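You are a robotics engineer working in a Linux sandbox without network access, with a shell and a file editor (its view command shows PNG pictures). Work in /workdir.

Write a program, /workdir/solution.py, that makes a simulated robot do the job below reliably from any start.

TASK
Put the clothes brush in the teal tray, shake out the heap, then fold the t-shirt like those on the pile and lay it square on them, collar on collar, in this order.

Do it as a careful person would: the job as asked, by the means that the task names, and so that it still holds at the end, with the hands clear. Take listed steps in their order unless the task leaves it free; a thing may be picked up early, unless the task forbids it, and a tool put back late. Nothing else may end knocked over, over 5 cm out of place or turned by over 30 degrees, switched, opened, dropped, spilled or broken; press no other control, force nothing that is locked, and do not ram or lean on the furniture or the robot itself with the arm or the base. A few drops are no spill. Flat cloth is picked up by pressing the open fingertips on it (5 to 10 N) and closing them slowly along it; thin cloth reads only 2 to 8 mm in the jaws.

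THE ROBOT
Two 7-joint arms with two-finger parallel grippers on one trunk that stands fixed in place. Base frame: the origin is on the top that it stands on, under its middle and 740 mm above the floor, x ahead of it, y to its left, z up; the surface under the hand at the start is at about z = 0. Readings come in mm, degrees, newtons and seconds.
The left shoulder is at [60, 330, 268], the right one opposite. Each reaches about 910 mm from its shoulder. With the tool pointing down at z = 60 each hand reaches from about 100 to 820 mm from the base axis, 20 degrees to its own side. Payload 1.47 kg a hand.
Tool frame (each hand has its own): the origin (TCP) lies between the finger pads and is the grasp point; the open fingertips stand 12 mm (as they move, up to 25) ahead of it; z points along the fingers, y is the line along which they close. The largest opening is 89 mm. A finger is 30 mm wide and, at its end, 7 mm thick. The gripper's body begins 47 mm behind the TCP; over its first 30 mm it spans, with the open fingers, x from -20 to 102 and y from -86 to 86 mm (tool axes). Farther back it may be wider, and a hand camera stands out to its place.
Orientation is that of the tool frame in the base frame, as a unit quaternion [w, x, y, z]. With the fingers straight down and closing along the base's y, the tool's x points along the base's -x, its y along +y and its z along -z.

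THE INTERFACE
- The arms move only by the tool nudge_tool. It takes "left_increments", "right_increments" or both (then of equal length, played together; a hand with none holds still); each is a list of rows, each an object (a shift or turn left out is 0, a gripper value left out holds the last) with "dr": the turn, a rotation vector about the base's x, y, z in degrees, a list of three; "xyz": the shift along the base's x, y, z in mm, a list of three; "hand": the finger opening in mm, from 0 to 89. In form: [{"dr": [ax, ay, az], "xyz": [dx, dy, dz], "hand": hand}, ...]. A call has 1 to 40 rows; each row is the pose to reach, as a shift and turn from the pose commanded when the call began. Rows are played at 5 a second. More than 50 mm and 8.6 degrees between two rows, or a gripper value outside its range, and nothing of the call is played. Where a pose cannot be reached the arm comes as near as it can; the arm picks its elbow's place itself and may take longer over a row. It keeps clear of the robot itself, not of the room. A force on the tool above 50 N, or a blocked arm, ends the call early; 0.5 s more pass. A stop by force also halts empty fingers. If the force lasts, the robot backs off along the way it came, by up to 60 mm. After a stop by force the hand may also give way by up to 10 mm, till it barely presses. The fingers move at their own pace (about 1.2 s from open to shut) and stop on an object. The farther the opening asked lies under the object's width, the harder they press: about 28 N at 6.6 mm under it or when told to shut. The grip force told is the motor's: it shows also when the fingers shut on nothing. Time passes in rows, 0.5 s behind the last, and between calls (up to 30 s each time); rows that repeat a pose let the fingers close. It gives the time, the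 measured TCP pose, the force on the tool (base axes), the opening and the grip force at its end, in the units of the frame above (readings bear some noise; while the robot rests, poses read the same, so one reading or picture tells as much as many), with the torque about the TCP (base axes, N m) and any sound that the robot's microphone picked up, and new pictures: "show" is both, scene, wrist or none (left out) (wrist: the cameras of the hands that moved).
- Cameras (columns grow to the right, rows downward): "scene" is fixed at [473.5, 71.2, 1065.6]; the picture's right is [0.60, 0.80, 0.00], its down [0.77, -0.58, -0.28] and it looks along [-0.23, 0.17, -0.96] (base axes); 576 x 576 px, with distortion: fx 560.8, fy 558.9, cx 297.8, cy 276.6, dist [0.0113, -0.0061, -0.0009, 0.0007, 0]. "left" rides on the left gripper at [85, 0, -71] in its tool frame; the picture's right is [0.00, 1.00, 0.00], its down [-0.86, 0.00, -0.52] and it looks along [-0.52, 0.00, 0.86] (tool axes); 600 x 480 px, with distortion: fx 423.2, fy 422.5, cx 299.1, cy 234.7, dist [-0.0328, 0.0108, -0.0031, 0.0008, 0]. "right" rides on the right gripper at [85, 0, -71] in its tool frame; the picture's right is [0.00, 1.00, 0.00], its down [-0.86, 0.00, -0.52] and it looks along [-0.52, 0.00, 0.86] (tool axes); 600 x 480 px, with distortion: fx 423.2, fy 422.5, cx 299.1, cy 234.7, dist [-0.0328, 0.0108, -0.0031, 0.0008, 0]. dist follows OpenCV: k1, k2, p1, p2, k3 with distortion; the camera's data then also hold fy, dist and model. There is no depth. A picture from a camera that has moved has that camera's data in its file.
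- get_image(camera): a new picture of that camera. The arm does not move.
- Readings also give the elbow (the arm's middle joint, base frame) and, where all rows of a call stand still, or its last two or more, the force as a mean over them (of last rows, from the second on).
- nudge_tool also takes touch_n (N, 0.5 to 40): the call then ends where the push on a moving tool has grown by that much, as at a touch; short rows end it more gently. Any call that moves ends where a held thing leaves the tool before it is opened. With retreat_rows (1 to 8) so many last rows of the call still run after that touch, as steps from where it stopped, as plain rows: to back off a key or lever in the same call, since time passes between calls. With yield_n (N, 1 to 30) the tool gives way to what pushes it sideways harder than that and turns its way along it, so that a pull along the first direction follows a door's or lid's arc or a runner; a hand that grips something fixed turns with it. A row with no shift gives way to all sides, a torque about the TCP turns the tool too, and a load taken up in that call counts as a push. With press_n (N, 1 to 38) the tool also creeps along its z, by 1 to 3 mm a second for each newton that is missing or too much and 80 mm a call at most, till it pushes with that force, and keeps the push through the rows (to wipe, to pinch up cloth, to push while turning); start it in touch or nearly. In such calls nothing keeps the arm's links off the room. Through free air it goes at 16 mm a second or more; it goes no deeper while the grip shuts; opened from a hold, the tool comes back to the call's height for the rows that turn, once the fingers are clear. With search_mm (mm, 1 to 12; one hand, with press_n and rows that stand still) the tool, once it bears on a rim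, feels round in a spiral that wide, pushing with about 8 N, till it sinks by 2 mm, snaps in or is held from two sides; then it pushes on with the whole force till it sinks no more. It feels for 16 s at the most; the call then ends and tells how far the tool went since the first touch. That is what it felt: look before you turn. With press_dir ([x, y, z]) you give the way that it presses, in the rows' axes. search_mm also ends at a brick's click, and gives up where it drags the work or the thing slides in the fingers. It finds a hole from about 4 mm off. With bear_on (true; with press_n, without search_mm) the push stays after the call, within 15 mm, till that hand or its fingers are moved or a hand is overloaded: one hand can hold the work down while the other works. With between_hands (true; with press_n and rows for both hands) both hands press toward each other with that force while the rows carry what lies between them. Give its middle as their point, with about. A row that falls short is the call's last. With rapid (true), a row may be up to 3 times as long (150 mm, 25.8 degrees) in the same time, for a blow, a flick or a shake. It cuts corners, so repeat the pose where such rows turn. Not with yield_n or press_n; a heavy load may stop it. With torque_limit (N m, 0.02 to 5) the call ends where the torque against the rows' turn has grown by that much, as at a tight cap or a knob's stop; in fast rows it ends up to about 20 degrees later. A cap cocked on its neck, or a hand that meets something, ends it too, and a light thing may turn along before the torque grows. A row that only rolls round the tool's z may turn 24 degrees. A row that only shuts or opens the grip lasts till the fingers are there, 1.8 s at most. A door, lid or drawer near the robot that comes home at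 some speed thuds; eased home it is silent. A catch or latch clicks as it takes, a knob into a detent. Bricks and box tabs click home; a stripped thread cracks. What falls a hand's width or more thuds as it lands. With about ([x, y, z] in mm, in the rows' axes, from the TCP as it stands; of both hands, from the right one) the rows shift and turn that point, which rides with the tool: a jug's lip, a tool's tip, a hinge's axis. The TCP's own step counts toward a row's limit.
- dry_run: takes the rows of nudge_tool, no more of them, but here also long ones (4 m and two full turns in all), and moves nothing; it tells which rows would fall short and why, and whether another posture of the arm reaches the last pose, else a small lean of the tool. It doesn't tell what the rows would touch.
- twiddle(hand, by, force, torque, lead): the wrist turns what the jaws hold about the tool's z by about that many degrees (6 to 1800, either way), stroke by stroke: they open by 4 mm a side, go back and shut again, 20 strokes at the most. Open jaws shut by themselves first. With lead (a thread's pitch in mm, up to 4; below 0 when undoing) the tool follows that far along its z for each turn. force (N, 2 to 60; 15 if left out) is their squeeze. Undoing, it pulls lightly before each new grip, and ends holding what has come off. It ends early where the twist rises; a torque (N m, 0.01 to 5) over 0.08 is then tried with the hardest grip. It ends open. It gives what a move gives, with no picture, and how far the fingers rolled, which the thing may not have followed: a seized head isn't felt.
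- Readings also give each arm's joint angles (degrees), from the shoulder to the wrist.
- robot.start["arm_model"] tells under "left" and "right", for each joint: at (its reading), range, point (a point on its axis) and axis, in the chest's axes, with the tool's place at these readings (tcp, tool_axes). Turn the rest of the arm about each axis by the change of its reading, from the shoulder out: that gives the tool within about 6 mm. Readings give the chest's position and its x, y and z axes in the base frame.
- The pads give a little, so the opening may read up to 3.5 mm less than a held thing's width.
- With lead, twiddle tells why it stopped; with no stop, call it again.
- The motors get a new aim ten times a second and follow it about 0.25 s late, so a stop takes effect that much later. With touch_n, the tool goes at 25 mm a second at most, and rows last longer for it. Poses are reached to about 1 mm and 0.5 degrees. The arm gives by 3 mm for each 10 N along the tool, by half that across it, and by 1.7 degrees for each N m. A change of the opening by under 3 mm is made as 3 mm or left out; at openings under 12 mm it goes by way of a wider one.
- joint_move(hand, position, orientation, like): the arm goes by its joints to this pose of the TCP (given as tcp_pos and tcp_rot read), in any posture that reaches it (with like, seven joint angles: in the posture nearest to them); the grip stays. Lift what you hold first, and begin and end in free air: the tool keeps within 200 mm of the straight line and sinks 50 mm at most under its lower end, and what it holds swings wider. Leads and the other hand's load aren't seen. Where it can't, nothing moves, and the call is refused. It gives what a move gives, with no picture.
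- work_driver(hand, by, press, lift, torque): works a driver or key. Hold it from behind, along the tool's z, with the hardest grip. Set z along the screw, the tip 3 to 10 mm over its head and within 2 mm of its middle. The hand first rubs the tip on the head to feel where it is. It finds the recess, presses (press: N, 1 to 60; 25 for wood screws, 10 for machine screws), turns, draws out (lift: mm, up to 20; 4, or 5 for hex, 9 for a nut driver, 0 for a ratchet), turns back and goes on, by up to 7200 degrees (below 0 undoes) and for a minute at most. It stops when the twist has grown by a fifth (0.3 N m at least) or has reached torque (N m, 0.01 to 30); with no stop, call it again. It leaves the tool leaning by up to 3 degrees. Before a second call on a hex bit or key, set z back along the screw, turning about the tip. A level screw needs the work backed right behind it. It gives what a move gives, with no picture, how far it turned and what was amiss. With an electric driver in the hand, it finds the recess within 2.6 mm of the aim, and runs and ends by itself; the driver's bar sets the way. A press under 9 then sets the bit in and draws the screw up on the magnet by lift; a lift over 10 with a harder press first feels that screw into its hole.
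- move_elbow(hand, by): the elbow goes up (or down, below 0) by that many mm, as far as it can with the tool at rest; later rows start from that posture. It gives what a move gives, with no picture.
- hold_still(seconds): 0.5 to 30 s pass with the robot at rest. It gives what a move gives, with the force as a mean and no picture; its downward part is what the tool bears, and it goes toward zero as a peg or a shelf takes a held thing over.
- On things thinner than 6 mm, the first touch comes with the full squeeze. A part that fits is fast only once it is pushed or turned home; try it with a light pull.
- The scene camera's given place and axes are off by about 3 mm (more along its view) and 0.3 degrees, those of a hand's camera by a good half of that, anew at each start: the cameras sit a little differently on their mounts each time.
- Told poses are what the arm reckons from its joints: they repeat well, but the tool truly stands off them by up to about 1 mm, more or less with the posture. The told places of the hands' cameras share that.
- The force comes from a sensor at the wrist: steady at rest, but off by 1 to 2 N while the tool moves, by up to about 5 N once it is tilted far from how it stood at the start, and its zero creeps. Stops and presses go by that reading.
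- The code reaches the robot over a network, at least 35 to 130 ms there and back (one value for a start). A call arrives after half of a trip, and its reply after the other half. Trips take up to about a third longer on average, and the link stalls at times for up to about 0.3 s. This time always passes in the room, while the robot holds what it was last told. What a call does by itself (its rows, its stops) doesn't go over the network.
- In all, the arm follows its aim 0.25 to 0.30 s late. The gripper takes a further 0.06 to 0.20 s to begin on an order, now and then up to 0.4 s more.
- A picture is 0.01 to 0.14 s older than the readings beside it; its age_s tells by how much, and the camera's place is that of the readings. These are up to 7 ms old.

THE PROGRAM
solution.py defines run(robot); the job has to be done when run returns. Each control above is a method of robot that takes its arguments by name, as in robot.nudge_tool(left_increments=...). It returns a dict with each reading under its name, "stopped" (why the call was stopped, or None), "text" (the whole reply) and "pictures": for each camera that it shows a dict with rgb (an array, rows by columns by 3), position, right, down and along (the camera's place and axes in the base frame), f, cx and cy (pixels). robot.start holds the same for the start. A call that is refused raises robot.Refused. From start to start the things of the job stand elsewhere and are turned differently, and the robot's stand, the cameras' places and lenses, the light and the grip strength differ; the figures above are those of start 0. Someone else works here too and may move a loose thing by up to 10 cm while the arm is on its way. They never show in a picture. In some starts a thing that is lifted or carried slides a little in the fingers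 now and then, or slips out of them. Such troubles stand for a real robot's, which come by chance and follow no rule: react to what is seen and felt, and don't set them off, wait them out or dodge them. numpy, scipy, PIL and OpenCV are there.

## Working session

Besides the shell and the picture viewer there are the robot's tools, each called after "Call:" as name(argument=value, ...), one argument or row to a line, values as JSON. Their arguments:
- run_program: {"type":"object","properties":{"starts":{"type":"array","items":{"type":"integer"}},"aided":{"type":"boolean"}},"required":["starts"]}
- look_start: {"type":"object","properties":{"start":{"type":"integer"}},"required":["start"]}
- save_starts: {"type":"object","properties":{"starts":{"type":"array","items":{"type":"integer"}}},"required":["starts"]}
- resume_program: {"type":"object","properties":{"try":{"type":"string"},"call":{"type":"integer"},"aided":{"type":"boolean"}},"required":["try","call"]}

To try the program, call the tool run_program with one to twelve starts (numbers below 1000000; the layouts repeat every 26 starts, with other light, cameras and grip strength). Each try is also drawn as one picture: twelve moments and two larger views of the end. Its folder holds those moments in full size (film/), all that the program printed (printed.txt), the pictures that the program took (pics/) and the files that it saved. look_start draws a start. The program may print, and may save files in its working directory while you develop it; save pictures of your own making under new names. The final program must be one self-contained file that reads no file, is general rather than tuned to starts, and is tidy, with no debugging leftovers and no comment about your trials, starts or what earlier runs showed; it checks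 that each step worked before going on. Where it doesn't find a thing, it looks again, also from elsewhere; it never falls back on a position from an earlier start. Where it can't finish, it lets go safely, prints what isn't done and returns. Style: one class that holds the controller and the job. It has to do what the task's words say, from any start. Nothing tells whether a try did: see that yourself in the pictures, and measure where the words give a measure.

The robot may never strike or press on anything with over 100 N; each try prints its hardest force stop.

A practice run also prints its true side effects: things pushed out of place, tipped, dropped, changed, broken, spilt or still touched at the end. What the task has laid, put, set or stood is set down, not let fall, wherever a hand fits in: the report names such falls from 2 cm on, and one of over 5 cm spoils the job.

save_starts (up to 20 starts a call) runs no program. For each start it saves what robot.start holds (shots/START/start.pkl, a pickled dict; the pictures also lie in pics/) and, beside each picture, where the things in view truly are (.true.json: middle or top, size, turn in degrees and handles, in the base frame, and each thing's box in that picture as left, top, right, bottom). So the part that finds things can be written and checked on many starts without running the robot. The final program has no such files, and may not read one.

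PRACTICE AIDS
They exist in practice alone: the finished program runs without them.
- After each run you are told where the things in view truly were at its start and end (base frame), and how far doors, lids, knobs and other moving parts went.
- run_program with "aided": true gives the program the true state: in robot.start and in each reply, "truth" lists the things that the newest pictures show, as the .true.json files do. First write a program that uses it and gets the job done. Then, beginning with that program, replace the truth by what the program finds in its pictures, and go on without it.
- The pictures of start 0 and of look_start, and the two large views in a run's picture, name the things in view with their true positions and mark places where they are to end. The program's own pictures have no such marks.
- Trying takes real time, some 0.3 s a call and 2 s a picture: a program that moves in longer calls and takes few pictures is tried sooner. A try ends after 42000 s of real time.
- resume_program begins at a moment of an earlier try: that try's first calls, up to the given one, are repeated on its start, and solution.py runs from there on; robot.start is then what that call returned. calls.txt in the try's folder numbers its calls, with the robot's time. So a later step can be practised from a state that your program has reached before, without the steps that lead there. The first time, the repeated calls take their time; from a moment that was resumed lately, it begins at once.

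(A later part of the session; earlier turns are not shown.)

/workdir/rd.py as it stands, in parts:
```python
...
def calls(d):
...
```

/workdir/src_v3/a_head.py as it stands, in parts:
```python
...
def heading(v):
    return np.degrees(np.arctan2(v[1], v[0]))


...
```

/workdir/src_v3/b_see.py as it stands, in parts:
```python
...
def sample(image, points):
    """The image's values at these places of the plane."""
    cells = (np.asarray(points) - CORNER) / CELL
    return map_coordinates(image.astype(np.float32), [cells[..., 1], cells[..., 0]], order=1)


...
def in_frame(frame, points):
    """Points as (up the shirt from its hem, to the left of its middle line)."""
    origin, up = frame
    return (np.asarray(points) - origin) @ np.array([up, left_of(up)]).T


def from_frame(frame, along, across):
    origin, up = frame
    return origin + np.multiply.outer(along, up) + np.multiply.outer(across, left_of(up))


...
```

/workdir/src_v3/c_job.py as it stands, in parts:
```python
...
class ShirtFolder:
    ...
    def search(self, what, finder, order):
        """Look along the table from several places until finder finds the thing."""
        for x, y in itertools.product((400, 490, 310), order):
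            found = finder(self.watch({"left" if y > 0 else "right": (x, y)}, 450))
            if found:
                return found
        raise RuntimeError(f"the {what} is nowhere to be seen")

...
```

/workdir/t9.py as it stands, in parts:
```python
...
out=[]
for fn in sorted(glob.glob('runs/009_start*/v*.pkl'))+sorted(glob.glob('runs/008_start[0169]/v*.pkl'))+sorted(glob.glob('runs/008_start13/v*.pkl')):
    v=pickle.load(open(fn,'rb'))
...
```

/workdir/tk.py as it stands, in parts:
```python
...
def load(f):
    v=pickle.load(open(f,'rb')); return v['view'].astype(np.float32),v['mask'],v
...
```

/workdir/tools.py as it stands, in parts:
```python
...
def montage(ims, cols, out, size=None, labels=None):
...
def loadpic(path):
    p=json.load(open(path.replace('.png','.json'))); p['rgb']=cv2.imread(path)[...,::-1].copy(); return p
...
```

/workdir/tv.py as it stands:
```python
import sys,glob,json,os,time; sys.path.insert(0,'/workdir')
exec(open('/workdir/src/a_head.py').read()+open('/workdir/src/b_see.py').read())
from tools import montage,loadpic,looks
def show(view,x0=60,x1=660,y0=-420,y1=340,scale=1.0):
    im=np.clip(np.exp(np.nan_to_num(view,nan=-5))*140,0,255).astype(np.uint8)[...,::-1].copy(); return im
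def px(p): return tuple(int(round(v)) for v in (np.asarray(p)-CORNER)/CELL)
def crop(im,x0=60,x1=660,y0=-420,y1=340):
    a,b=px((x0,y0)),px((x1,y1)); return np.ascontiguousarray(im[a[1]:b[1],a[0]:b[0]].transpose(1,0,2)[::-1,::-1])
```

View /workdir/tmp/m.png

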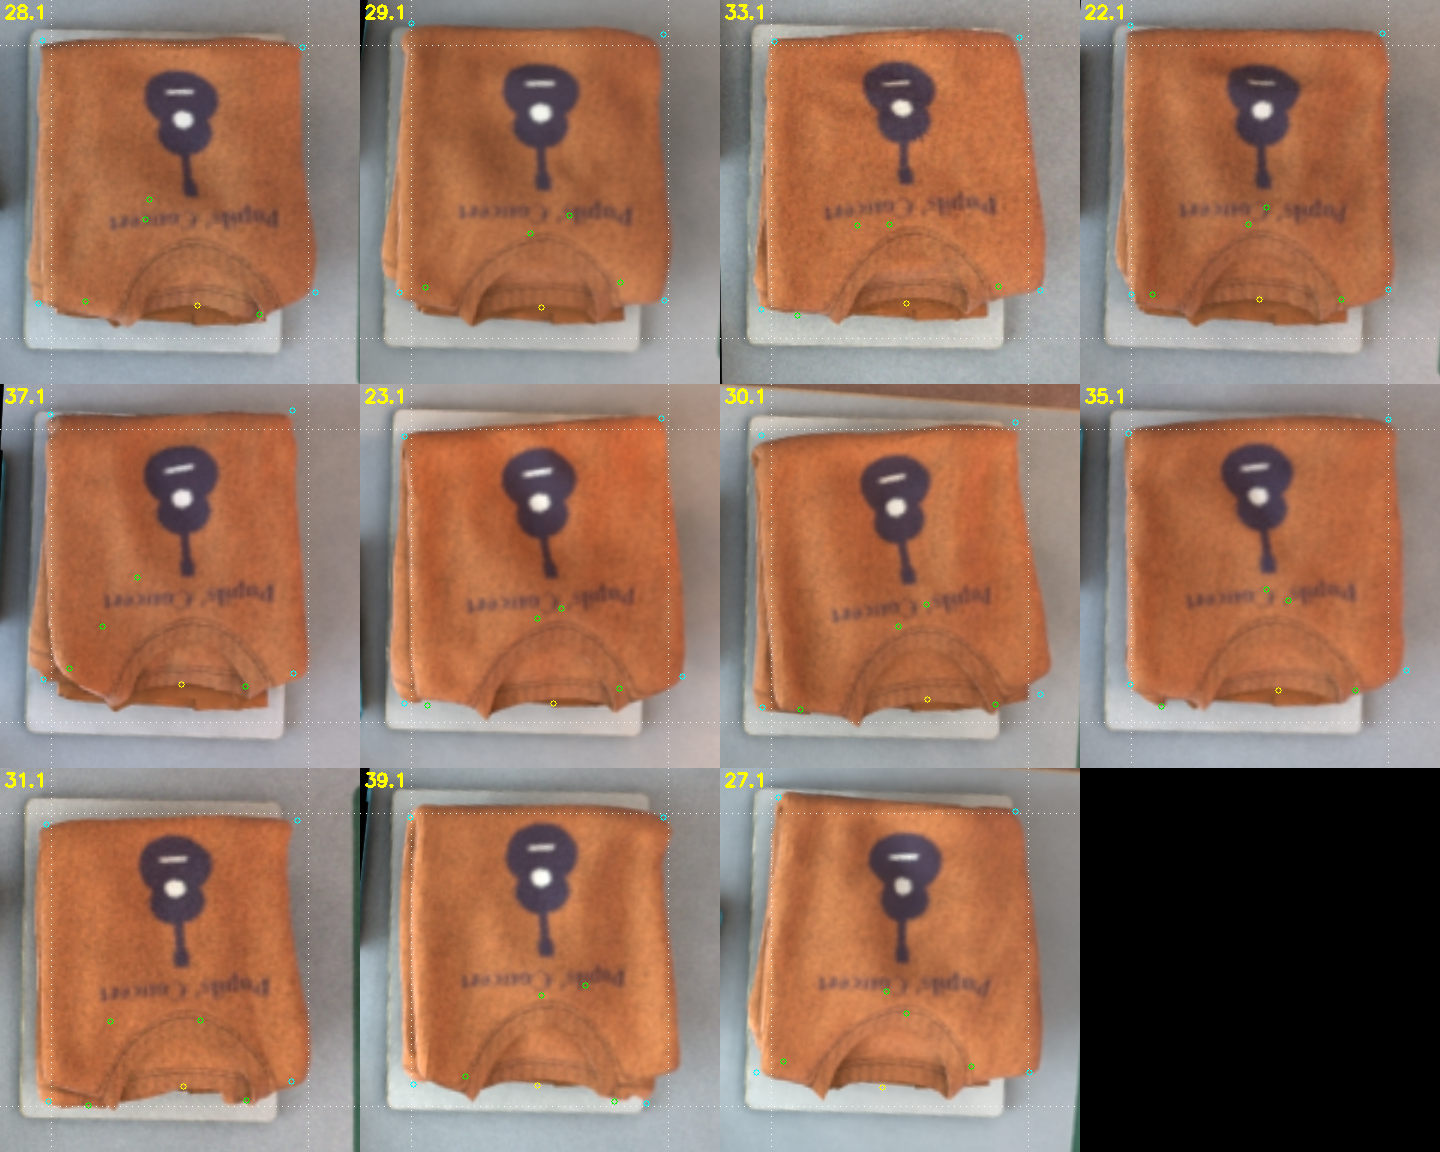

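View /workdir/runs/012_start23/film.png

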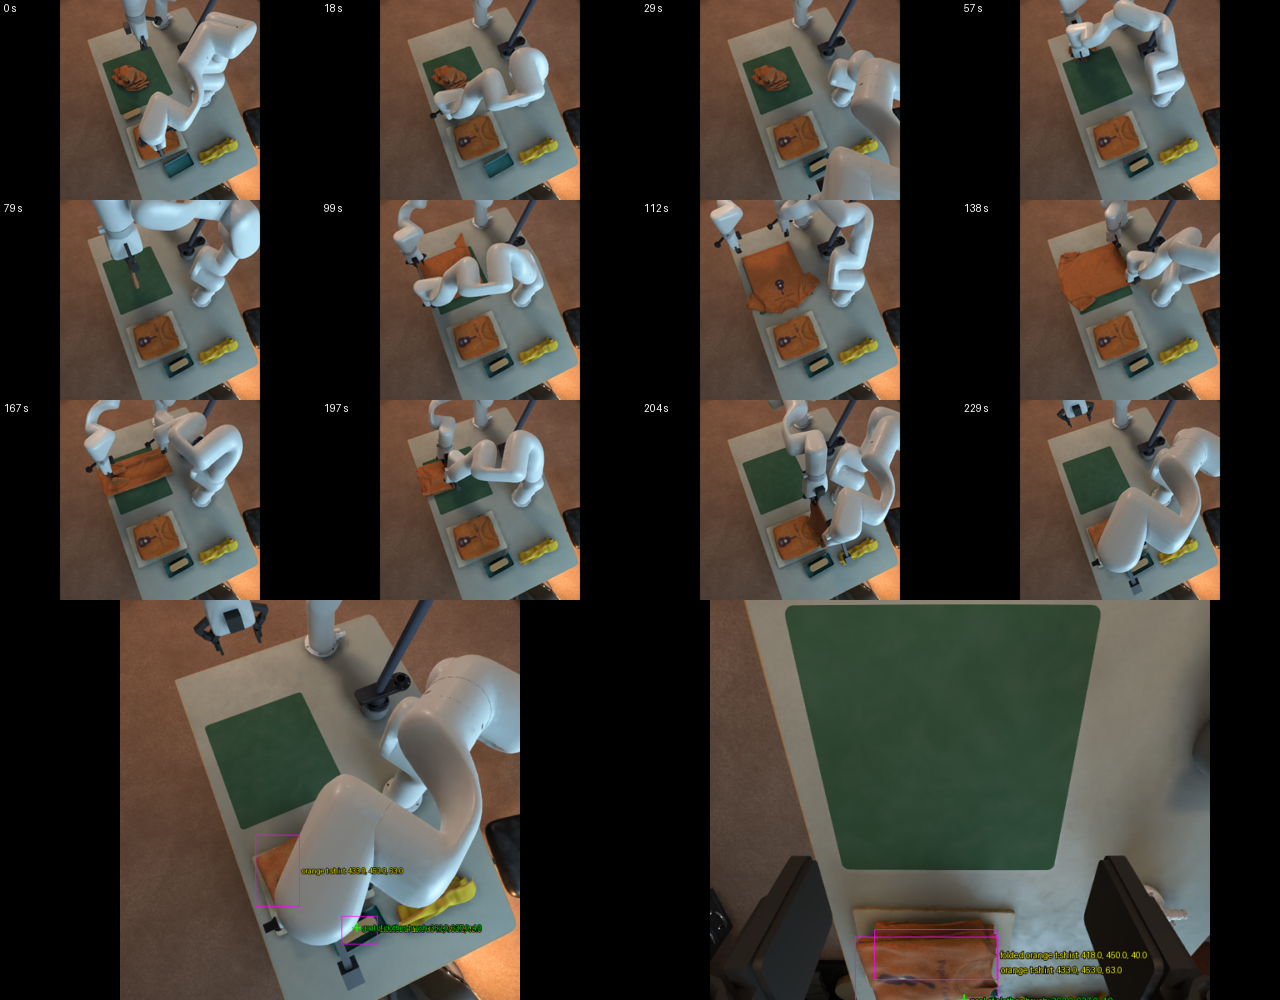

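```bash
cd /workdir && cat > t12.py <<'E'
"""side/packet views in the shirt's frame, with the truth"""
from tv import *
import pickle,re
def local(view,fr,k,lo,hi):
    a,b=np.meshgrid(np.arange(hi,lo,-1/k),np.arange(150,-150,-1/k),indexing='ij'); P=from_frame(fr,a,b)
    im=np.dstack([sample(np.nan_to_num(view[...,c],nan=-5),P) for c in range(3)]); return np.clip(np.exp(im)*170,0,255).astype(np.uint8)[...,::-1].copy()
ims=[];lab=[]; k=float(sys.argv[2]); what=sys.argv[3]; lo,hi=(210,520) if what=='packet' else (-30,520)
for d in sys.argv[4:]:
    vs=[v for v in (pickle.load(open(f,'rb')) for f in sorted(glob.glob(d+'/v*.pkl'))) if re.match(what,v['what'])]
    for v in vs[-1:]:
        fr=[r for r in v['rest'] if isinstance(r,tuple)][0]; T=[t for t in v['truth'] if 'corners' in t]
        im=local(v['view'].astype(np.float32),fr,k,lo,hi)
        for s in (1,-1): im[::6,int(k*(150+s*107))]=255
        print(d.split('start')[-1],fr[0].round(),round(heading(fr[1])),end=' ')
        for t in T:
            c=in_frame(fr,np.array(t['corners'])[:,:2]); oc=in_frame(fr,np.array(t['own_corners'])[:,:2]); nk=in_frame(fr,t['neck'][:2])
            print('top',t['top_z'],'box',c.round().astype(int).tolist(),'hem',oc[:2].round().astype(int).tolist(),'neck',nk.round(),end='')
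            for q,col in [(x,(255,255,0)) for x in c]+[(x,(0,255,0)) for x in oc]+[(nk,(0,255,255))]: cv2.circle(im,(int(k*(150-q[1])),int(k*(hi-q[0]))),3,col,1)
        print(); ims.append(im); lab.append(d.split('start')[-1])
montage(ims,int(sys.argv[1]),'tmp/m.png',labels=lab)
E
D=$(for n in 21 28 29 33 22 37 23 30 35 31 39 27; do echo runs/012_start$n; done); python3 t12.py 6 0.8 'side|tuck' $D; cp tmp/m.png tmp/m1.png; python3 t12.py 6 0.8 packet $D; cp tmp/m.png tmp/m2.png
```

```text
21 [126.  -2.] 0 top 39.0 box [[456, 106], [-5, 109], [-7, -89], [442, -113]] hem [[19, -36], [0, 51]] neck [464.   5.]
28 [144.  -1.] 1 top 35.0 box [[455, 112], [-1, 111], [-3, -110], [456, -106]] hem [[-6, -65], [7, 50]] neck [466.  -8.]
29 [145.  -2.] 0 top 35.0 box [[457, 105], [-6, 114], [-3, -76], [455, -108]] hem [[-1, -47], [0, 58]] neck [470.  -7.]
33 [153.   1.] 0 top 37.0 box [[458, 102], [-11, 102], [-9, -107], [454, -110]] hem [[-4, -57], [1, 42]] neck [466.   1.]
22 [145.   2.] 0 top 35.0 box [[459, 106], [-4, 107], [0, -117], [455, -106]] hem [[-2, -56], [4, 59]] neck [465.  -4.]
37 [144.   4.] 1 top 30.0 box [[458, 79], [-7, 101], [-17, -94], [443, -104]] hem [[6, -65], [7, 65]] neck [456.  -4.]
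23 [154.  -7.] -1 top 38.0 box [[-10, 103], [-9, -109], [453, -110], [462, 104]] hem [[-1, -52], [12, 42]] neck [473.   1.]
30 [143.   0.] 1 top 36.0 box [[460, 104], [-4, 110], [-6, -106], [454, -114]] hem [[-1, -52], [6, 49]] neck [469.  -6.]
35 [148.   4.] 0 top 29.0 box [[455, 111], [-8, 111], [-11, -100], [451, -107]] hem [[-6, -52], [-3, 51]] neck [464.   2.]
31 [156.   0.] 1 top 30.0 box [[454, 103], [-5, 104], [-8, -101], [461, -90]] hem [[-4, -48], [5, 52]] neck [464.  -4.]
39 [160.   4.] -2 top 48.0 box [[-10, 109], [-11, -107], [460, -103], [459, 95]] hem [[-4, -44], [-4, 56]] neck [466.   2.]
27 [145.   9.] -2 top 34.0 box [[-6, 110], [-6, -102], [453, -107], [463, 112]] hem [[6, -44], [2, 54]] neck [471.  15.]
21 [126.  -2.] 0 top 44.0 box [[460, 103], [244, 113], [245, -109], [442, -113]] hem [[451, -40], [463, 59]] neck [463.   4.]
28 [144.  -1.] 1 top 37.0 box [[478, 104], [254, 123], [253, -100], [477, -103]] hem [[489, -74], [475, 53]] neck [469. -11.]
29 [145.  -2.] 0 top 53.0 box [[457, 110], [245, 113], [239, -108], [456, -107]] hem [[470, -46], [466, 61]] neck [471.  -7.]
33 [153.   1.] 0 top 39.0 box [[474, 96], [245, 110], [242, -106], [473, -112]] hem [[473, -74], [475, 37]] neck [466.   1.]
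22 [145.   2.] 0 top 36.0 box [[243, 109], [249, -113], [453, -116], [469, 105]] hem [[471, -63], [472, 61]] neck [465.  -5.]
37 [144.   4.] 1 top 37.0 box [[458, 109], [244, 102], [250, -111], [473, -100]] hem [[476, -58], [463, 65]] neck [456.  -4.]
23 [154.  -7.] -1 top 38.0 box [[248, 115], [244, -110], [478, -103], [474, 97]] hem [[475, -63], [469, 48]] neck [472.   1.]
30 [143.   0.] 1 top 37.0 box [[473, 105], [245, 110], [251, -111], [482, -97]] hem [[478, -52], [473, 54]] neck [469.  -6.]
35 [148.   4.] 0 top 42.0 box [[463, 105], [254, 120], [253, -112], [481, -86]] hem [[482, -53], [476, 65]] neck [464.   2.]
31 [156.   0.] 1 top 36.0 box [[480, 98], [252, 105], [254, -110], [484, -100]] hem [[485, -48], [482, 50]] neck [464.  -4.]
39 [160.   4.] -2 top 41.0 box [[484, 102], [253, 100], [258, -114], [492, -95]] hem [[481, -54], [479, 60]] neck [465.   3.]
27 [145.   9.] -2 top 36.0 box [[252, 115], [248, -105], [466, -100], [476, 114]] hem [[470, -48], [474, 73]] neck [471.  15.]
```

View /workdir/tmp/m1.png

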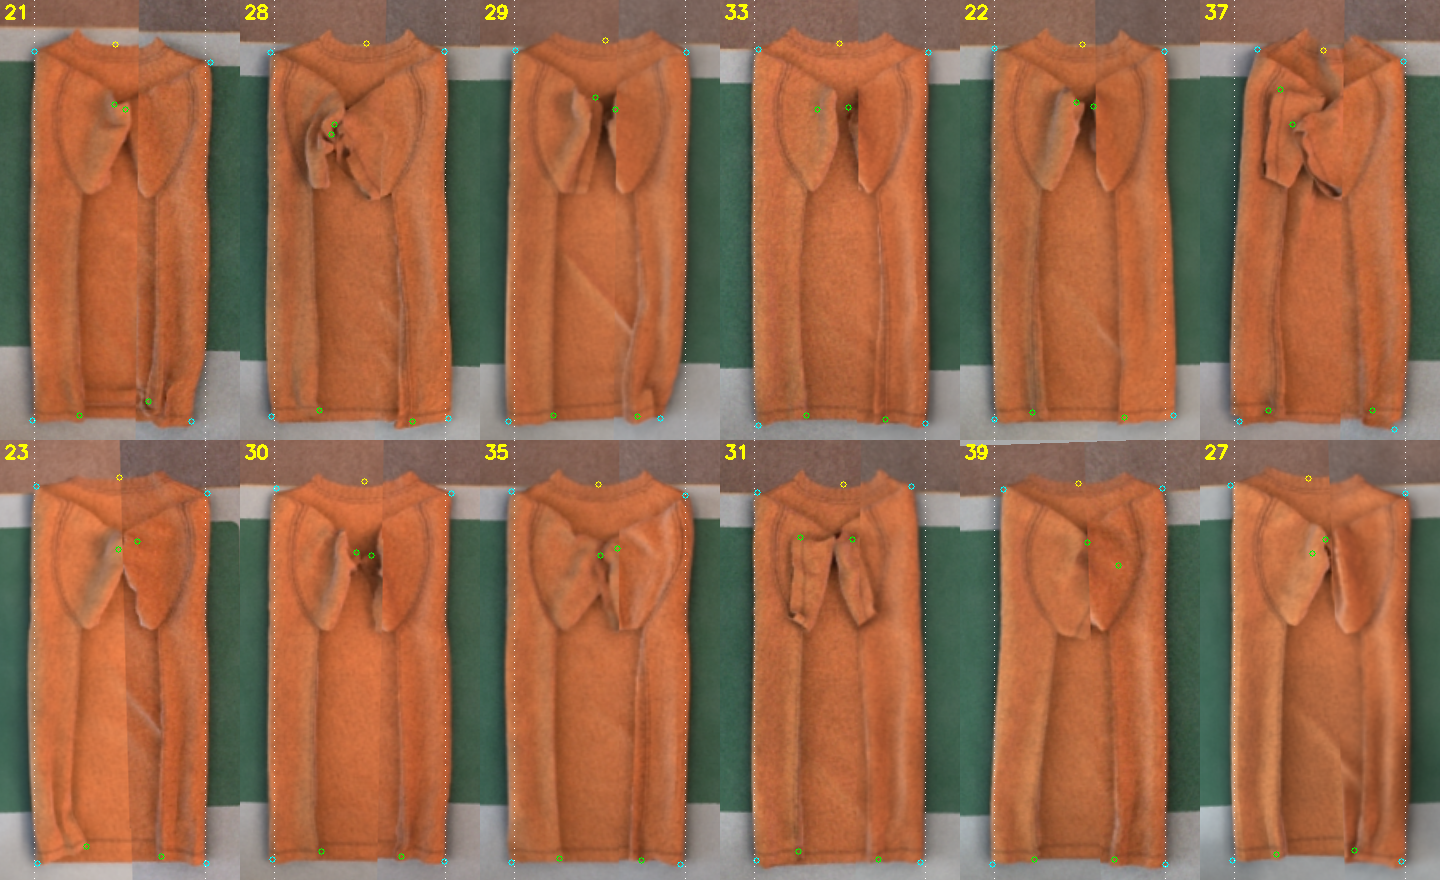

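View /workdir/tmp/m2.png

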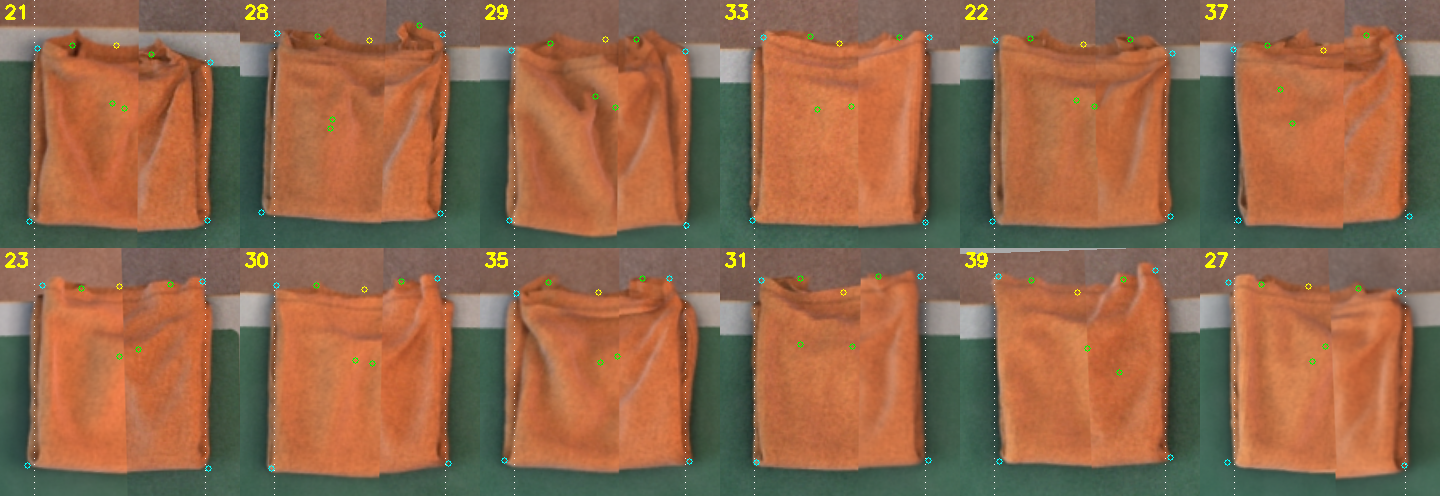

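```bash
cd /workdir && python3 - <<'E'
from tv import *
ims=[];lab=[]
for n in (23,30,39,29):
    fs=sorted(glob.glob(f'runs/012_start{n}/pics/*_right.png')); p=loadpic(fs[-1]); im=cv2.convertScaleAbs(np.asarray(p['rgb'])[...,::-1],alpha=1.5)[330:480,130:470]
    ims.append(cv2.resize(im,None,fx=2,fy=2,interpolation=cv2.INTER_CUBIC)); lab.append(str(n))
montage(ims,2,'tmp/m1.png',labels=lab)
ims=[];lab=[]
for n in (23,29):
    fs=sorted(glob.glob(f'runs/012_start{n}/pics/*_left.png'))[:8]
    for f in fs:
        p=loadpic(f)
        if abs(p['position'][1]-630)<8 or p['position'][2]<330:
            ims.append(cv2.convertScaleAbs(np.asarray(p['rgb'])[...,::-1],alpha=1.4)); lab.append(f[-20:])
            break
montage(ims,2,'tmp/m2.png',labels=lab)
E
ls runs/012_start23/ | head -30 | tr '\n' ' '; ls runs/012_start23/film
```

```text
calls.txt f054_l.jpg f054_r.jpg f055_l.jpg f055_r.jpg f056_l.jpg f056_r.jpg f057_l.jpg f057_r.jpg f058_l.jpg f058_r.jpg f059_l.jpg f059_r.jpg f060_l.jpg f060_r.jpg f061_l.jpg f061_r.jpg f062_l.jpg f062_r.jpg f063_l.jpg f063_r.jpg f065_l.jpg f065_r.jpg f066_r.jpg f067_l.jpg f068_l.jpg f068_r.jpg f069_l.jpg f069_r.jpg f070_l.jpg 00_0s.png
01_18s.png
02_29s.png
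03_57s.png
04_79s.png
05_99s.png
06_112s.png
07_138s.png
08_167s.png
09_197s.png
10_204s.png
11_229s.png
```

View /workdir/tmp/m1.png

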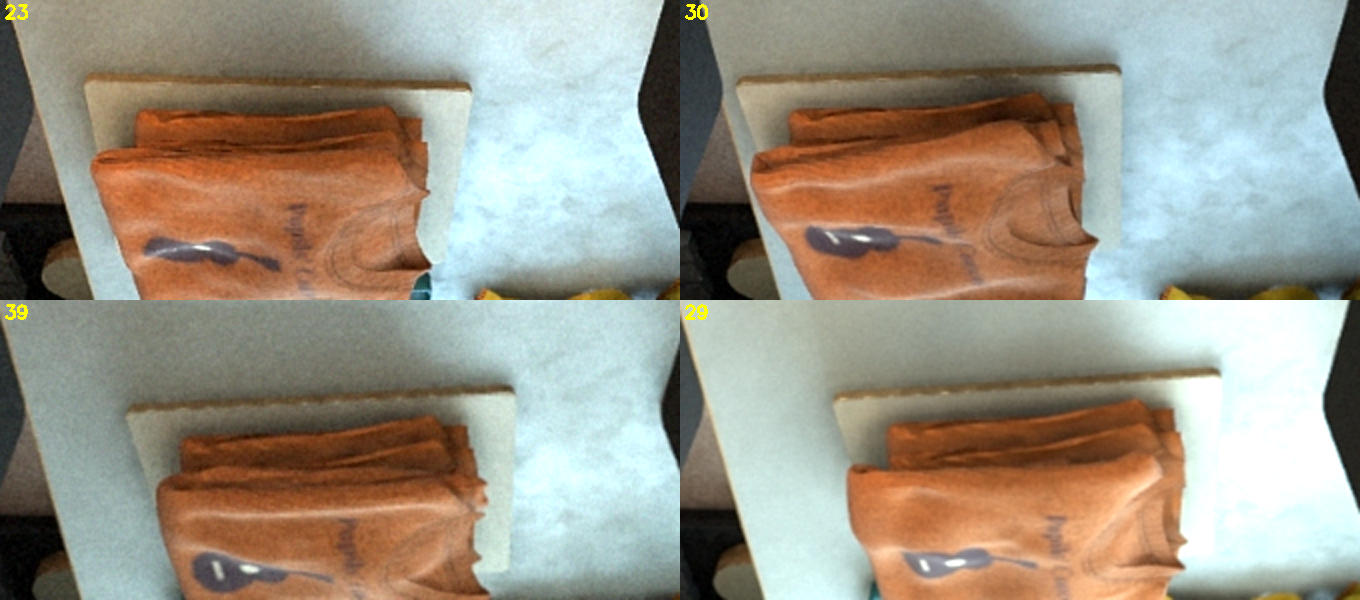

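View /workdir/tmp/m2.png

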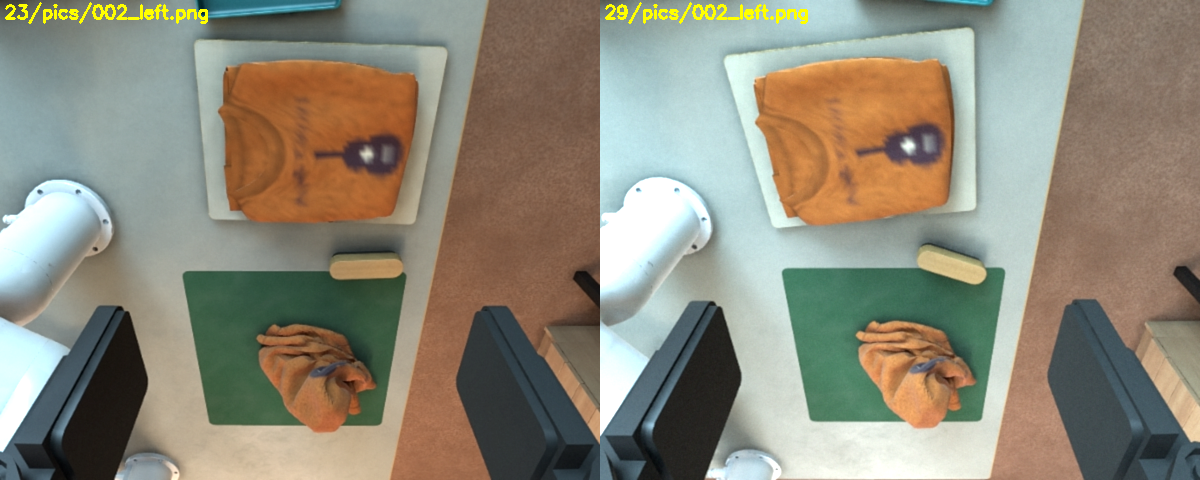

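```bash
cd /workdir && for n in 21 28 29 33 22 37 23 30 35 31 39 27; do echo -n "$n: "; grep ' state ' runs/012_start$n/truth.txt | grep -o "'lies_open': [0-9.]*" | awk '{printf "%s ",$2}'; echo; done; sed -n '/^#6[0-9] /p;/^#7[0-3] /p' runs/012_start28/log.txt | cut -c1-190; grep -A24 "^# 68 " runs/012_start28/text.txt | grep -v "torque\|gripper_force\|chest" | cut -c1-300; grep -h -i "out of reach\|blocked\|stopped" runs/012_start*/text.txt | cut -c1-140 | sed 's/row [0-9]*/row N/' | sort | uniq -c | sort -rn | head -20
```

```text
21: 0.17 0.78 0.9 0.93 0.23 0.76 0.94 0.96 
28: 0.16 0.39 0.73 0.86 0.87 0.93 0.96 
29: 0.17 0.64 0.91 0.93 0.95 0.94 
33: 0.16 0.54 0.67 0.91 0.91 0.93 0.26 0.68 0.92 
22: 0.17 0.35 0.67 0.77 0.9 0.91 0.92 
37: 0.16 0.38 0.8 0.91 
23: 0.17 0.74 0.96 0.95 
30: 0.17 0.61 0.89 0.95 
35: 0.16 0.66 0.88 0.9 0.89 0.94 0.95 0.2 0.52 
31: 0.17 0.67 0.91 0.93 
39: 0.16 0.74 0.95 0.97 
27: 0.17 0.51 0.91 0.95 
#60 146/4270 pressed | l [161,165,3] o41.1 Fz9.1 r [181,-139,2] o40.8 Fz7.3
#61 148/4337 pinched | l [179,166,3] o2.4 Fz11.1 r [200,-137,4] o2.7 Fz8.5
#62 152/4448 stretch 307 -0.1 | l [399,135,490] o2.4 Fz-0.1 r [400,-173,490] o2.7 Fz-0.1
#63 152/4472 stretch 337 2.3 | l [399,148,490] o2.4 Fz-0.4 r [400,-187,490] o2.7 Fz-0.1
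#68 163/4839 trouble a move ended early: out of reach | l [161,161,9] o40.5 Fz0.2 r [130,-161,7] o39.6 Fz0.0
#72 177/4951 swung left [10,-19,2,87,1,112,102] | l [370,260,490] o88.8 Fz-0.3 r [370,-300,490] o88.8 Fz-0.1
#72 177/4952 state v07 shoulders 21.0 ([155,-12] [1,-0.01]) | l [370,260,490] o88.8 Fz-0.3 r [370,-300,490] o88.8 Fz-0.1
#72 177/4952 open? 0 (16 22 13) 0.1 | l [370,260,490] o88.8 Fz-0.3 r [370,-300,490] o88.8 Fz-0.1
# 68 nudge_tool 
 t: 163.3
left_tcp_pos: [162.1, 158.9, 33.8]
left_tcp_rot: [-0.011, 0.708, -0.705, -0.053]
left_force: [-0.5, 0.7, 0.0]
left_opening: 40.5
left_joint angles: [175.2, 117.6, -90.8, 169.5, 89.0, 121.2, -85.5]
left_elbow: [-195.0, 256.0, 133.0]
left hand out of reach, approached as far as the arm can: row 1 (row 1: joint 1, 2 at its end (1 is at the shoulder); short by 30.0 mm and 3.0 degrees)
right_tcp_pos: [131.5, -158.4, 31.0]
right_tcp_rot: [0.024, 0.705, 0.705, -0.065]
right_force: [0.0, -0.1, -0.2]
right_opening: 39.6
right_joint angles: [50.0, -27.5, 24.7, 178.1, 20.2, 37.1, -35.8]
right_elbow: [-17.0, -387.1, 550.1]
left joints allow a turn about the tool's z of: [90.0, -260.0]
right joints allow a turn about the tool's z of: [40.0, -190.0]
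# 69 nudge_tool 
 t: 165.3
      5 stopped in row N (left hand): the force on the tool changed by as much as was asked; the commanded pose now lies on the row's line, as far a
      3 stopped in row N (left hand): the held thing left the tool; the commanded pose is now the measured one
      1 left hand out of reach, approached as far as the arm can: row N (row 3: joint 1, 2 at its end (1 is at the shoulder); short by 6.0 mm and 1.
      1 left hand out of reach, approached as far as the arm can: row N (row 2: joint 1, 2 at its end (1 is at the shoulder); short by 7.0 mm and 1.
      1 left hand out of reach, approached as far as the arm can: row N (row 1: the arm would meet the other arm; short by 6.0 mm and 0.0 degrees)
      1 left hand out of reach, approached as far as the arm can: row N (row 1: joint 1, 2 at its end (1 is at the shoulder); short by 9.0 mm and 0.
      1 left hand out of reach, approached as far as the arm can: row N (row 1: joint 1, 2 at its end (1 is at the shoulder); short by 30.0 mm and 3
      1 left hand out of reach, approached as far as the arm can: row N (row 1: joint 1, 2 at its end (1 is at the shoulder); short by 27.0 mm and 2
      1 left hand out of reach, approached as far as the arm can: row N (row 1: joint 1, 2 at its end (1 is at the shoulder); short by 21.0 mm and 1
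      1 left hand out of reach, approached as far as the arm can: row N (row 1: joint 1, 2 at its end (1 is at the shoulder); short by 20.0 mm and 1
      1 left hand out of reach, approached as far as the arm can: row N (row 1: joint 1, 2 at its end (1 is at the shoulder); short by 16.0 mm and 1
```

```bash
cd /workdir && python3 sv.py tmp/m.png 8 0.55 state runs/012_start28 runs/012_start29 runs/012_start22 runs/012_start35 runs/012_start33
```

```text
38
```

View /workdir/tmp/m.png

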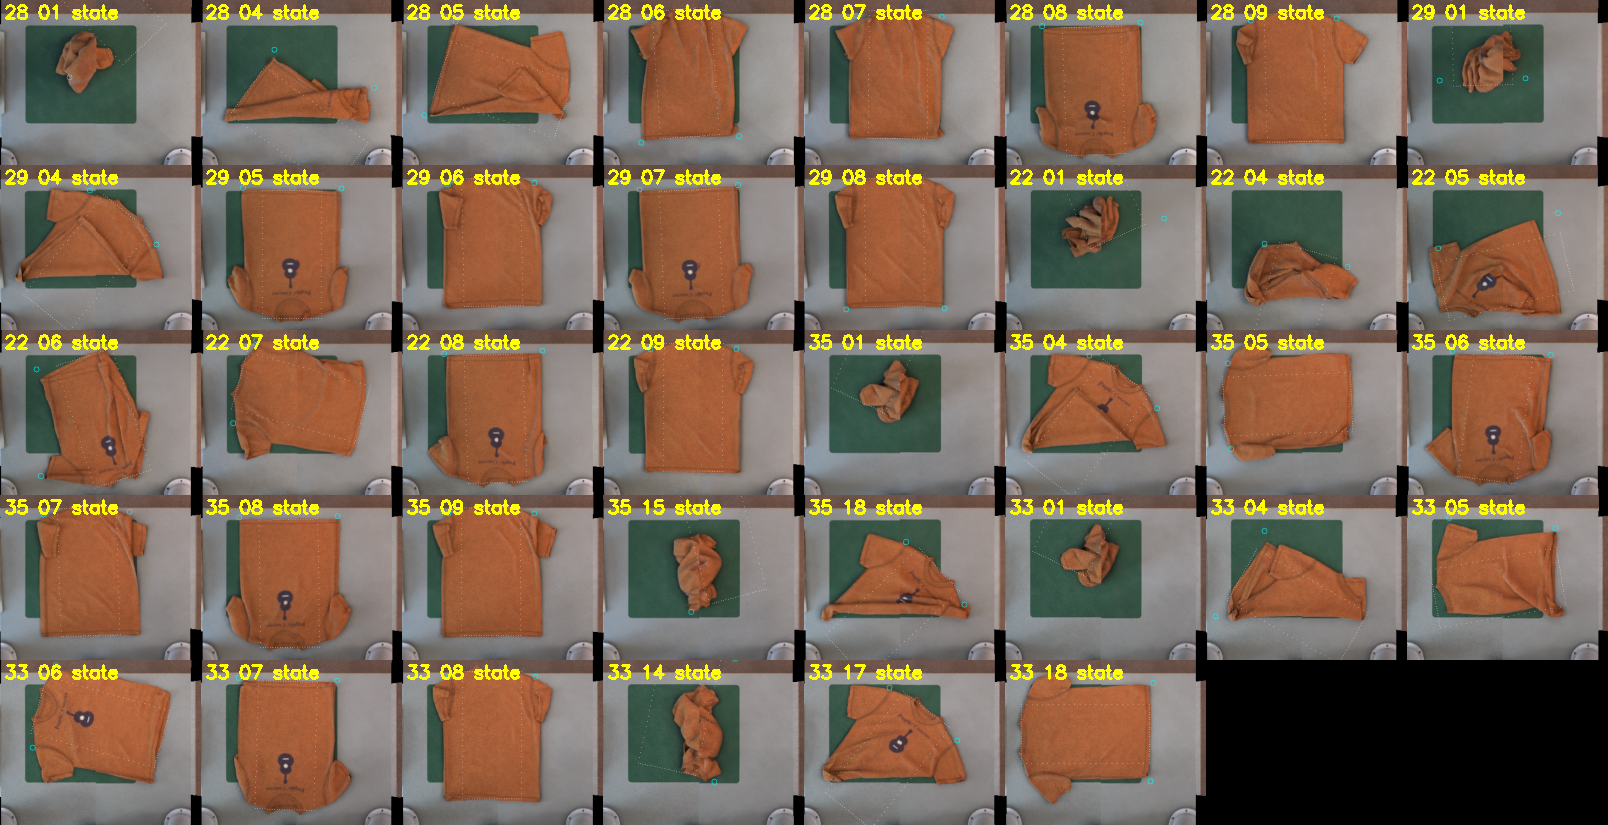

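```bash
cd /workdir && cat rd.py; grep -l "out of reach" runs/012_start*/text.txt; python3 - <<'E'
import re,glob
for d in sorted(glob.glob('runs/012_start*')):
    t=open(d+'/text.txt').read().split('# ')[1:]
    out=[]
    for c in t:
        n=c.split()[0]
        for h in ('left','right'):
            m=re.search(h+r'_joint angles: (\[.*\])',c)
            if m:
                q=eval(m[1])
                if abs(q[2])>100 or q[1]>75 or abs(q[0])>150: out.append(f'{n}{h[0]}')
    print(d[-7:],' '.join(out))
t=open('runs/012_start28/text.txt').read().split('# ')[1:]
for c in t[57:73]:
    g=lambda k:(re.search(k+r': (\[.*\])',c) or [0,''])[1]
    print(c.split()[:2],g('left_tcp_pos'),g('left_joint angles'),g('left_elbow'),(re.search('left hand out.*?row (\d+)',c) or [''])[0][-8:])
E
```

```text
import re,glob,numpy as np,ast
def calls(d):
    t=open(d+'/text.txt').read(); parts=re.split(r'^# (\d+) ',t,flags=re.M); out={}
    for i in range(1,len(parts),2):
        r={'text':parts[i+1]}
        for m in re.finditer(r'^ ?([a-z_ ]+): ([-\[\d].*)$',parts[i+1],flags=re.M):
            try: r[m[1]]=ast.literal_eval(m[2])
            except Exception: pass
        out[int(parts[i])]=r
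    return out
SH={'left':np.array([60,330,268.]),'right':np.array([60,-330,268.])}
def swivel(r,h):
    p=np.array(r[h+'_tcp_pos'])-SH[h]; e=np.array(r[h+'_elbow'])-SH[h]
    n=np.array([-p[1],p[0],0]); n/=np.linalg.norm(n); return e@n
runs/012_start21/text.txt
runs/012_start22/text.txt
runs/012_start28/text.txt
start21 56r 57r
start22 82l 83l 84l 85l 86l 87l 88l
start23 22l 23l 24l 42l 43l 44l 62l 63l
start27 
start28 64l 65l 66l 67l 68l 69l 70l 71l 98l 99l
start29 69r 70r 71r 77l 78l
start30 
start31 48r 49r 56r 57r 58r
start33 55r 56r 70r 71r 72r
start35 88l 89l
start37 62l 63l 64l 65l 66l 67l
start39 55r 56r
['58', 'nudge_tool'] [369.8, 259.8, 514.5] [26.8, -19.5, -9.3, 87.2, -3.6, 112.2, 106.7] [19.9, 360.1, 562.0] 
['59', 'dry_run']    
['60', 'nudge_tool'] [162.4, 162.4, 27.1] [80.7, -25.7, -31.4, 177.5, -25.8, 33.6, -10.9] [73.2, 419.9, 552.0] 
['61', 'nudge_tool'] [179.9, 165.1, 27.2] [76.9, -25.7, -33.5, 177.7, -28.4, 31.5, -14.4] [68.1, 422.0, 551.1] 
['62', 'nudge_tool'] [399.0, 134.5, 514.8] [88.7, -8.7, -49.9, 73.5, -7.6, 112.2, -53.3] [100.0, 342.0, 563.1] 
['63', 'nudge_tool'] [399.3, 148.1, 514.1] [88.1, -11.1, -48.7, 75.2, -9.3, 112.2, -53.4] [99.0, 353.9, 562.2] 
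['64', 'nudge_tool'] [175.7, 161.3, 31.8] [175.4, 89.7, -94.1, 171.4, 83.0, 92.5, -85.8] [-228.3, 254.1, 272.9] 
['65', 'nudge_tool'] [169.2, 160.8, 32.0] [175.4, 115.6, -89.8, 170.6, 90.4, 117.9, -85.8] [-198.9, 256.8, 142.0] n: row 2
['66', 'nudge_tool'] [164.9, 158.9, 32.9] [175.0, 117.7, -90.3, 169.9, 90.0, 120.9, -85.8] [-193.9, 254.9, 131.9] n: row 1
['67', 'nudge_tool'] [163.3, 159.0, 32.8] [175.4, 117.6, -90.3, 170.0, 89.9, 120.9, -85.5] [-195.1, 257.0, 133.3] n: row 1
['68', 'nudge_tool'] [162.1, 158.9, 33.8] [175.2, 117.6, -90.8, 169.5, 89.0, 121.2, -85.5] [-195.0, 256.0, 133.0] n: row 1
['69', 'nudge_tool'] [161.6, 159.0, 42.1] [175.1, 117.9, -93.4, 170.2, 87.3, 121.3, -85.9] [-195.0, 254.9, 134.0] 
['70', 'nudge_tool'] [369.4, 420.4, 404.7] [79.4, 53.9, -137.7, 110.5, 35.6, 110.8, 31.7] [134.1, 126.1, 472.0] 
['71', 'nudge_tool'] [370.1, 259.8, 514.0] [84.7, 51.4, -141.5, 82.3, 42.2, 133.6, 53.1] [110.9, 130.0, 483.1] 
['72', 'joint_move'] [369.7, 259.7, 514.7] [9.6, -19.3, 2.0, 87.4, 1.0, 111.9, 101.7] [13.1, 335.9, 561.9] 
['73', 'dry_run']    <stdin>:16: SyntaxWarning: invalid escape sequence '\d'
```

```bash
cd /workdir && python3 - <<'E'
from rd import *
for d in sorted(glob.glob('runs/012_start*'))+sorted(glob.glob('runs/009_start*')):
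    C=calls(d); out=[]
    for n,r in C.items():
        for h in ('left','right'):
            if h+'_elbow' in r:
                e=r[h+'_elbow']
                if e[2]<440 or e[0]<-110: out.append(f"{n}{h[0]}:{np.round(e).astype(int).tolist()}@{np.round(r[h+'_tcp_pos']).astype(int).tolist()}".replace(' ',''))
    print(d[5:],len(out),*out[:4])
for n in (21,22):
    for k,r in calls(f'runs/012_start{n}').items():
        m=re.search('.*out of reach.*',r['text'])
        if m: print(n,k,m[0][50:200],r['left_tcp_pos'],r['right_tcp_pos'])
E
```

```text
012_start21 11 21l:[298,240,422]@[452,-123,26] 22l:[293,247,434]@[433,-117,27] 35l:[-128,314,498]@[229,250,97] 76r:[261,-124,343]@[497,361,87]
012_start22 22 59r:[290,-193,397]@[478,165,26] 60r:[291,-208,410]@[478,146,27] 66l:[132,581,411]@[202,179,96] 66r:[-123,-362,501]@[202,-217,96]
012_start23 13 22l:[74,70,413]@[420,-130,28] 23l:[57,75,422]@[399,-127,29] 35l:[-127,327,499]@[226,240,96] 47l:[276,150,366]@[548,-194,29]
012_start27 9 38l:[-112,378,506]@[217,212,97] 79r:[239,-123,385]@[473,338,128] 81r:[262,-128,352]@[545,338,98] 82r:[256,-133,375]@[545,338,150]
012_start28 17 36l:[-124,337,502]@[225,231,96] 64l:[-228,254,273]@[176,161,32] 65l:[-199,257,142]@[169,161,32] 66l:[-194,255,132]@[165,159,33]
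012_start29 13 35l:[-124,329,502]@[229,247,96] 90l:[-116,245,492]@[196,523,321] 92r:[246,-116,359]@[424,362,88] 94r:[249,-117,353]@[442,363,87]
012_start30 10 38l:[-124,350,501]@[220,217,96] 41r:[287,-234,435]@[509,83,26] 80r:[245,-119,368]@[488,350,107] 82r:[260,-123,343]@[544,351,96]
012_start31 13 37l:[-128,331,499]@[225,231,96] 40r:[297,-261,434]@[551,32,27] 48r:[-46,-85,400]@[260,176,27] 49r:[-49,-94,413]@[260,158,27]
012_start33 18 35l:[-121,360,503]@[216,207,96] 52r:[-120,-365,503]@[203,-219,96] 55r:[26,-57,381]@[350,193,27] 56r:[15,-62,390]@[346,175,27]
012_start35 12 37l:[-124,339,501]@[224,229,98] 48r:[266,-139,365]@[528,230,28] 49r:[271,-145,368]@[535,214,28] 103r:[229,-113,383]@[430,351,108]
012_start37 11 49l:[-121,354,503]@[219,213,97] 92r:[216,-95,364]@[474,370,89] 94r:[220,-97,360]@[492,368,89] 95r:[220,-97,359]@[492,368,89]
012_start39 11 55r:[-44,-108,437]@[219,176,32] 59r:[304,-176,339]@[545,197,28] 60r:[307,-182,343]@[545,178,27] 89r:[208,-103,391]@[416,369,126]
009_start10 4 34l:[-122,341,504]@[228,223,96] 71l:[-117,354,506]@[263,535,310] 74r:[224,-107,378]@[456,344,88] 77r:[229,-123,398]@[494,339,149]
009_start12 0
009_start14 0
009_start15 4 34l:[-124,361,500]@[207,205,96] 39r:[301,-504,291]@[349,-334,379] 40r:[301,-503,291]@[349,-334,379] 41r:[301,-503,291]@[349,-334,379]
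009_start16 13 68r:[304,-311,438]@[610,-66,41] 69r:[313,-296,421]@[664,-66,106] 70r:[313,-296,421]@[663,-66,106] 72l:[336,241,336]@[634,83,20]
009_start17 1 34l:[-121,346,504]@[226,218,96]
009_start18 25 35l:[-118,329,507]@[235,245,96] 61l:[-179,260,431]@[196,166,31] 63l:[-194,258,132]@[166,164,32] 64l:[-213,232,203]@[156,163,96]
009_start19 0
009_start20 11 77l:[276,178,406]@[579,102,32] 77r:[292,-193,395]@[585,-69,33] 78l:[270,176,413]@[571,101,31] 78r:[286,-193,404]@[577,-70,31]
009_start24 12 40l:[-118,334,507]@[234,245,96] 70l:[342,252,325]@[635,80,20] 70r:[345,-263,323]@[636,-92,19] 71l:[338,260,347]@[626,81,25]
009_start25 3 32l:[-129,322,498]@[220,244,96] 72r:[251,-121,359]@[477,348,90] 75r:[257,-135,376]@[528,345,148]
009_start8 16 34l:[-117,372,504]@[215,195,98] 37r:[-120,-389,498]@[248,-218,135] 54r:[-118,-332,507]@[228,-262,97] 59r:[-45,-107,435]@[224,175,32]
21 130 rm can: row 1 (row 1: the arm would meet the other arm; short by 6.0 mm and 0.0 degrees) [213.2, -220.2, 148.6] [556.1, -219.5, 154.4]
22 83 rm can: row 3 (row 3: joint 1, 2 at its end (1 is at the shoulder); short by 6.0 mm and 1.0 degrees) [162.4, 168.7, 32.0] [156.7, -168.3, 30.8]
22 84 rm can: row 1 (row 1: joint 1, 2 at its end (1 is at the shoulder); short by 16.0 mm and 1.0 degrees) [160.1, 167.8, 32.8] [144.0, -168.1, 31.7]
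22 85 rm can: row 1 (row 1: joint 1, 2 at its end (1 is at the shoulder); short by 27.0 mm and 2.0 degrees) [158.3, 167.1, 32.9] [131.7, -167.1, 30.8]
22 86 rm can: row 1 (row 1: joint 1, 2 at its end (1 is at the shoulder); short by 21.0 mm and 1.0 degrees) [146.9, 166.4, 49.7] [131.6, -167.1, 64.1]
```

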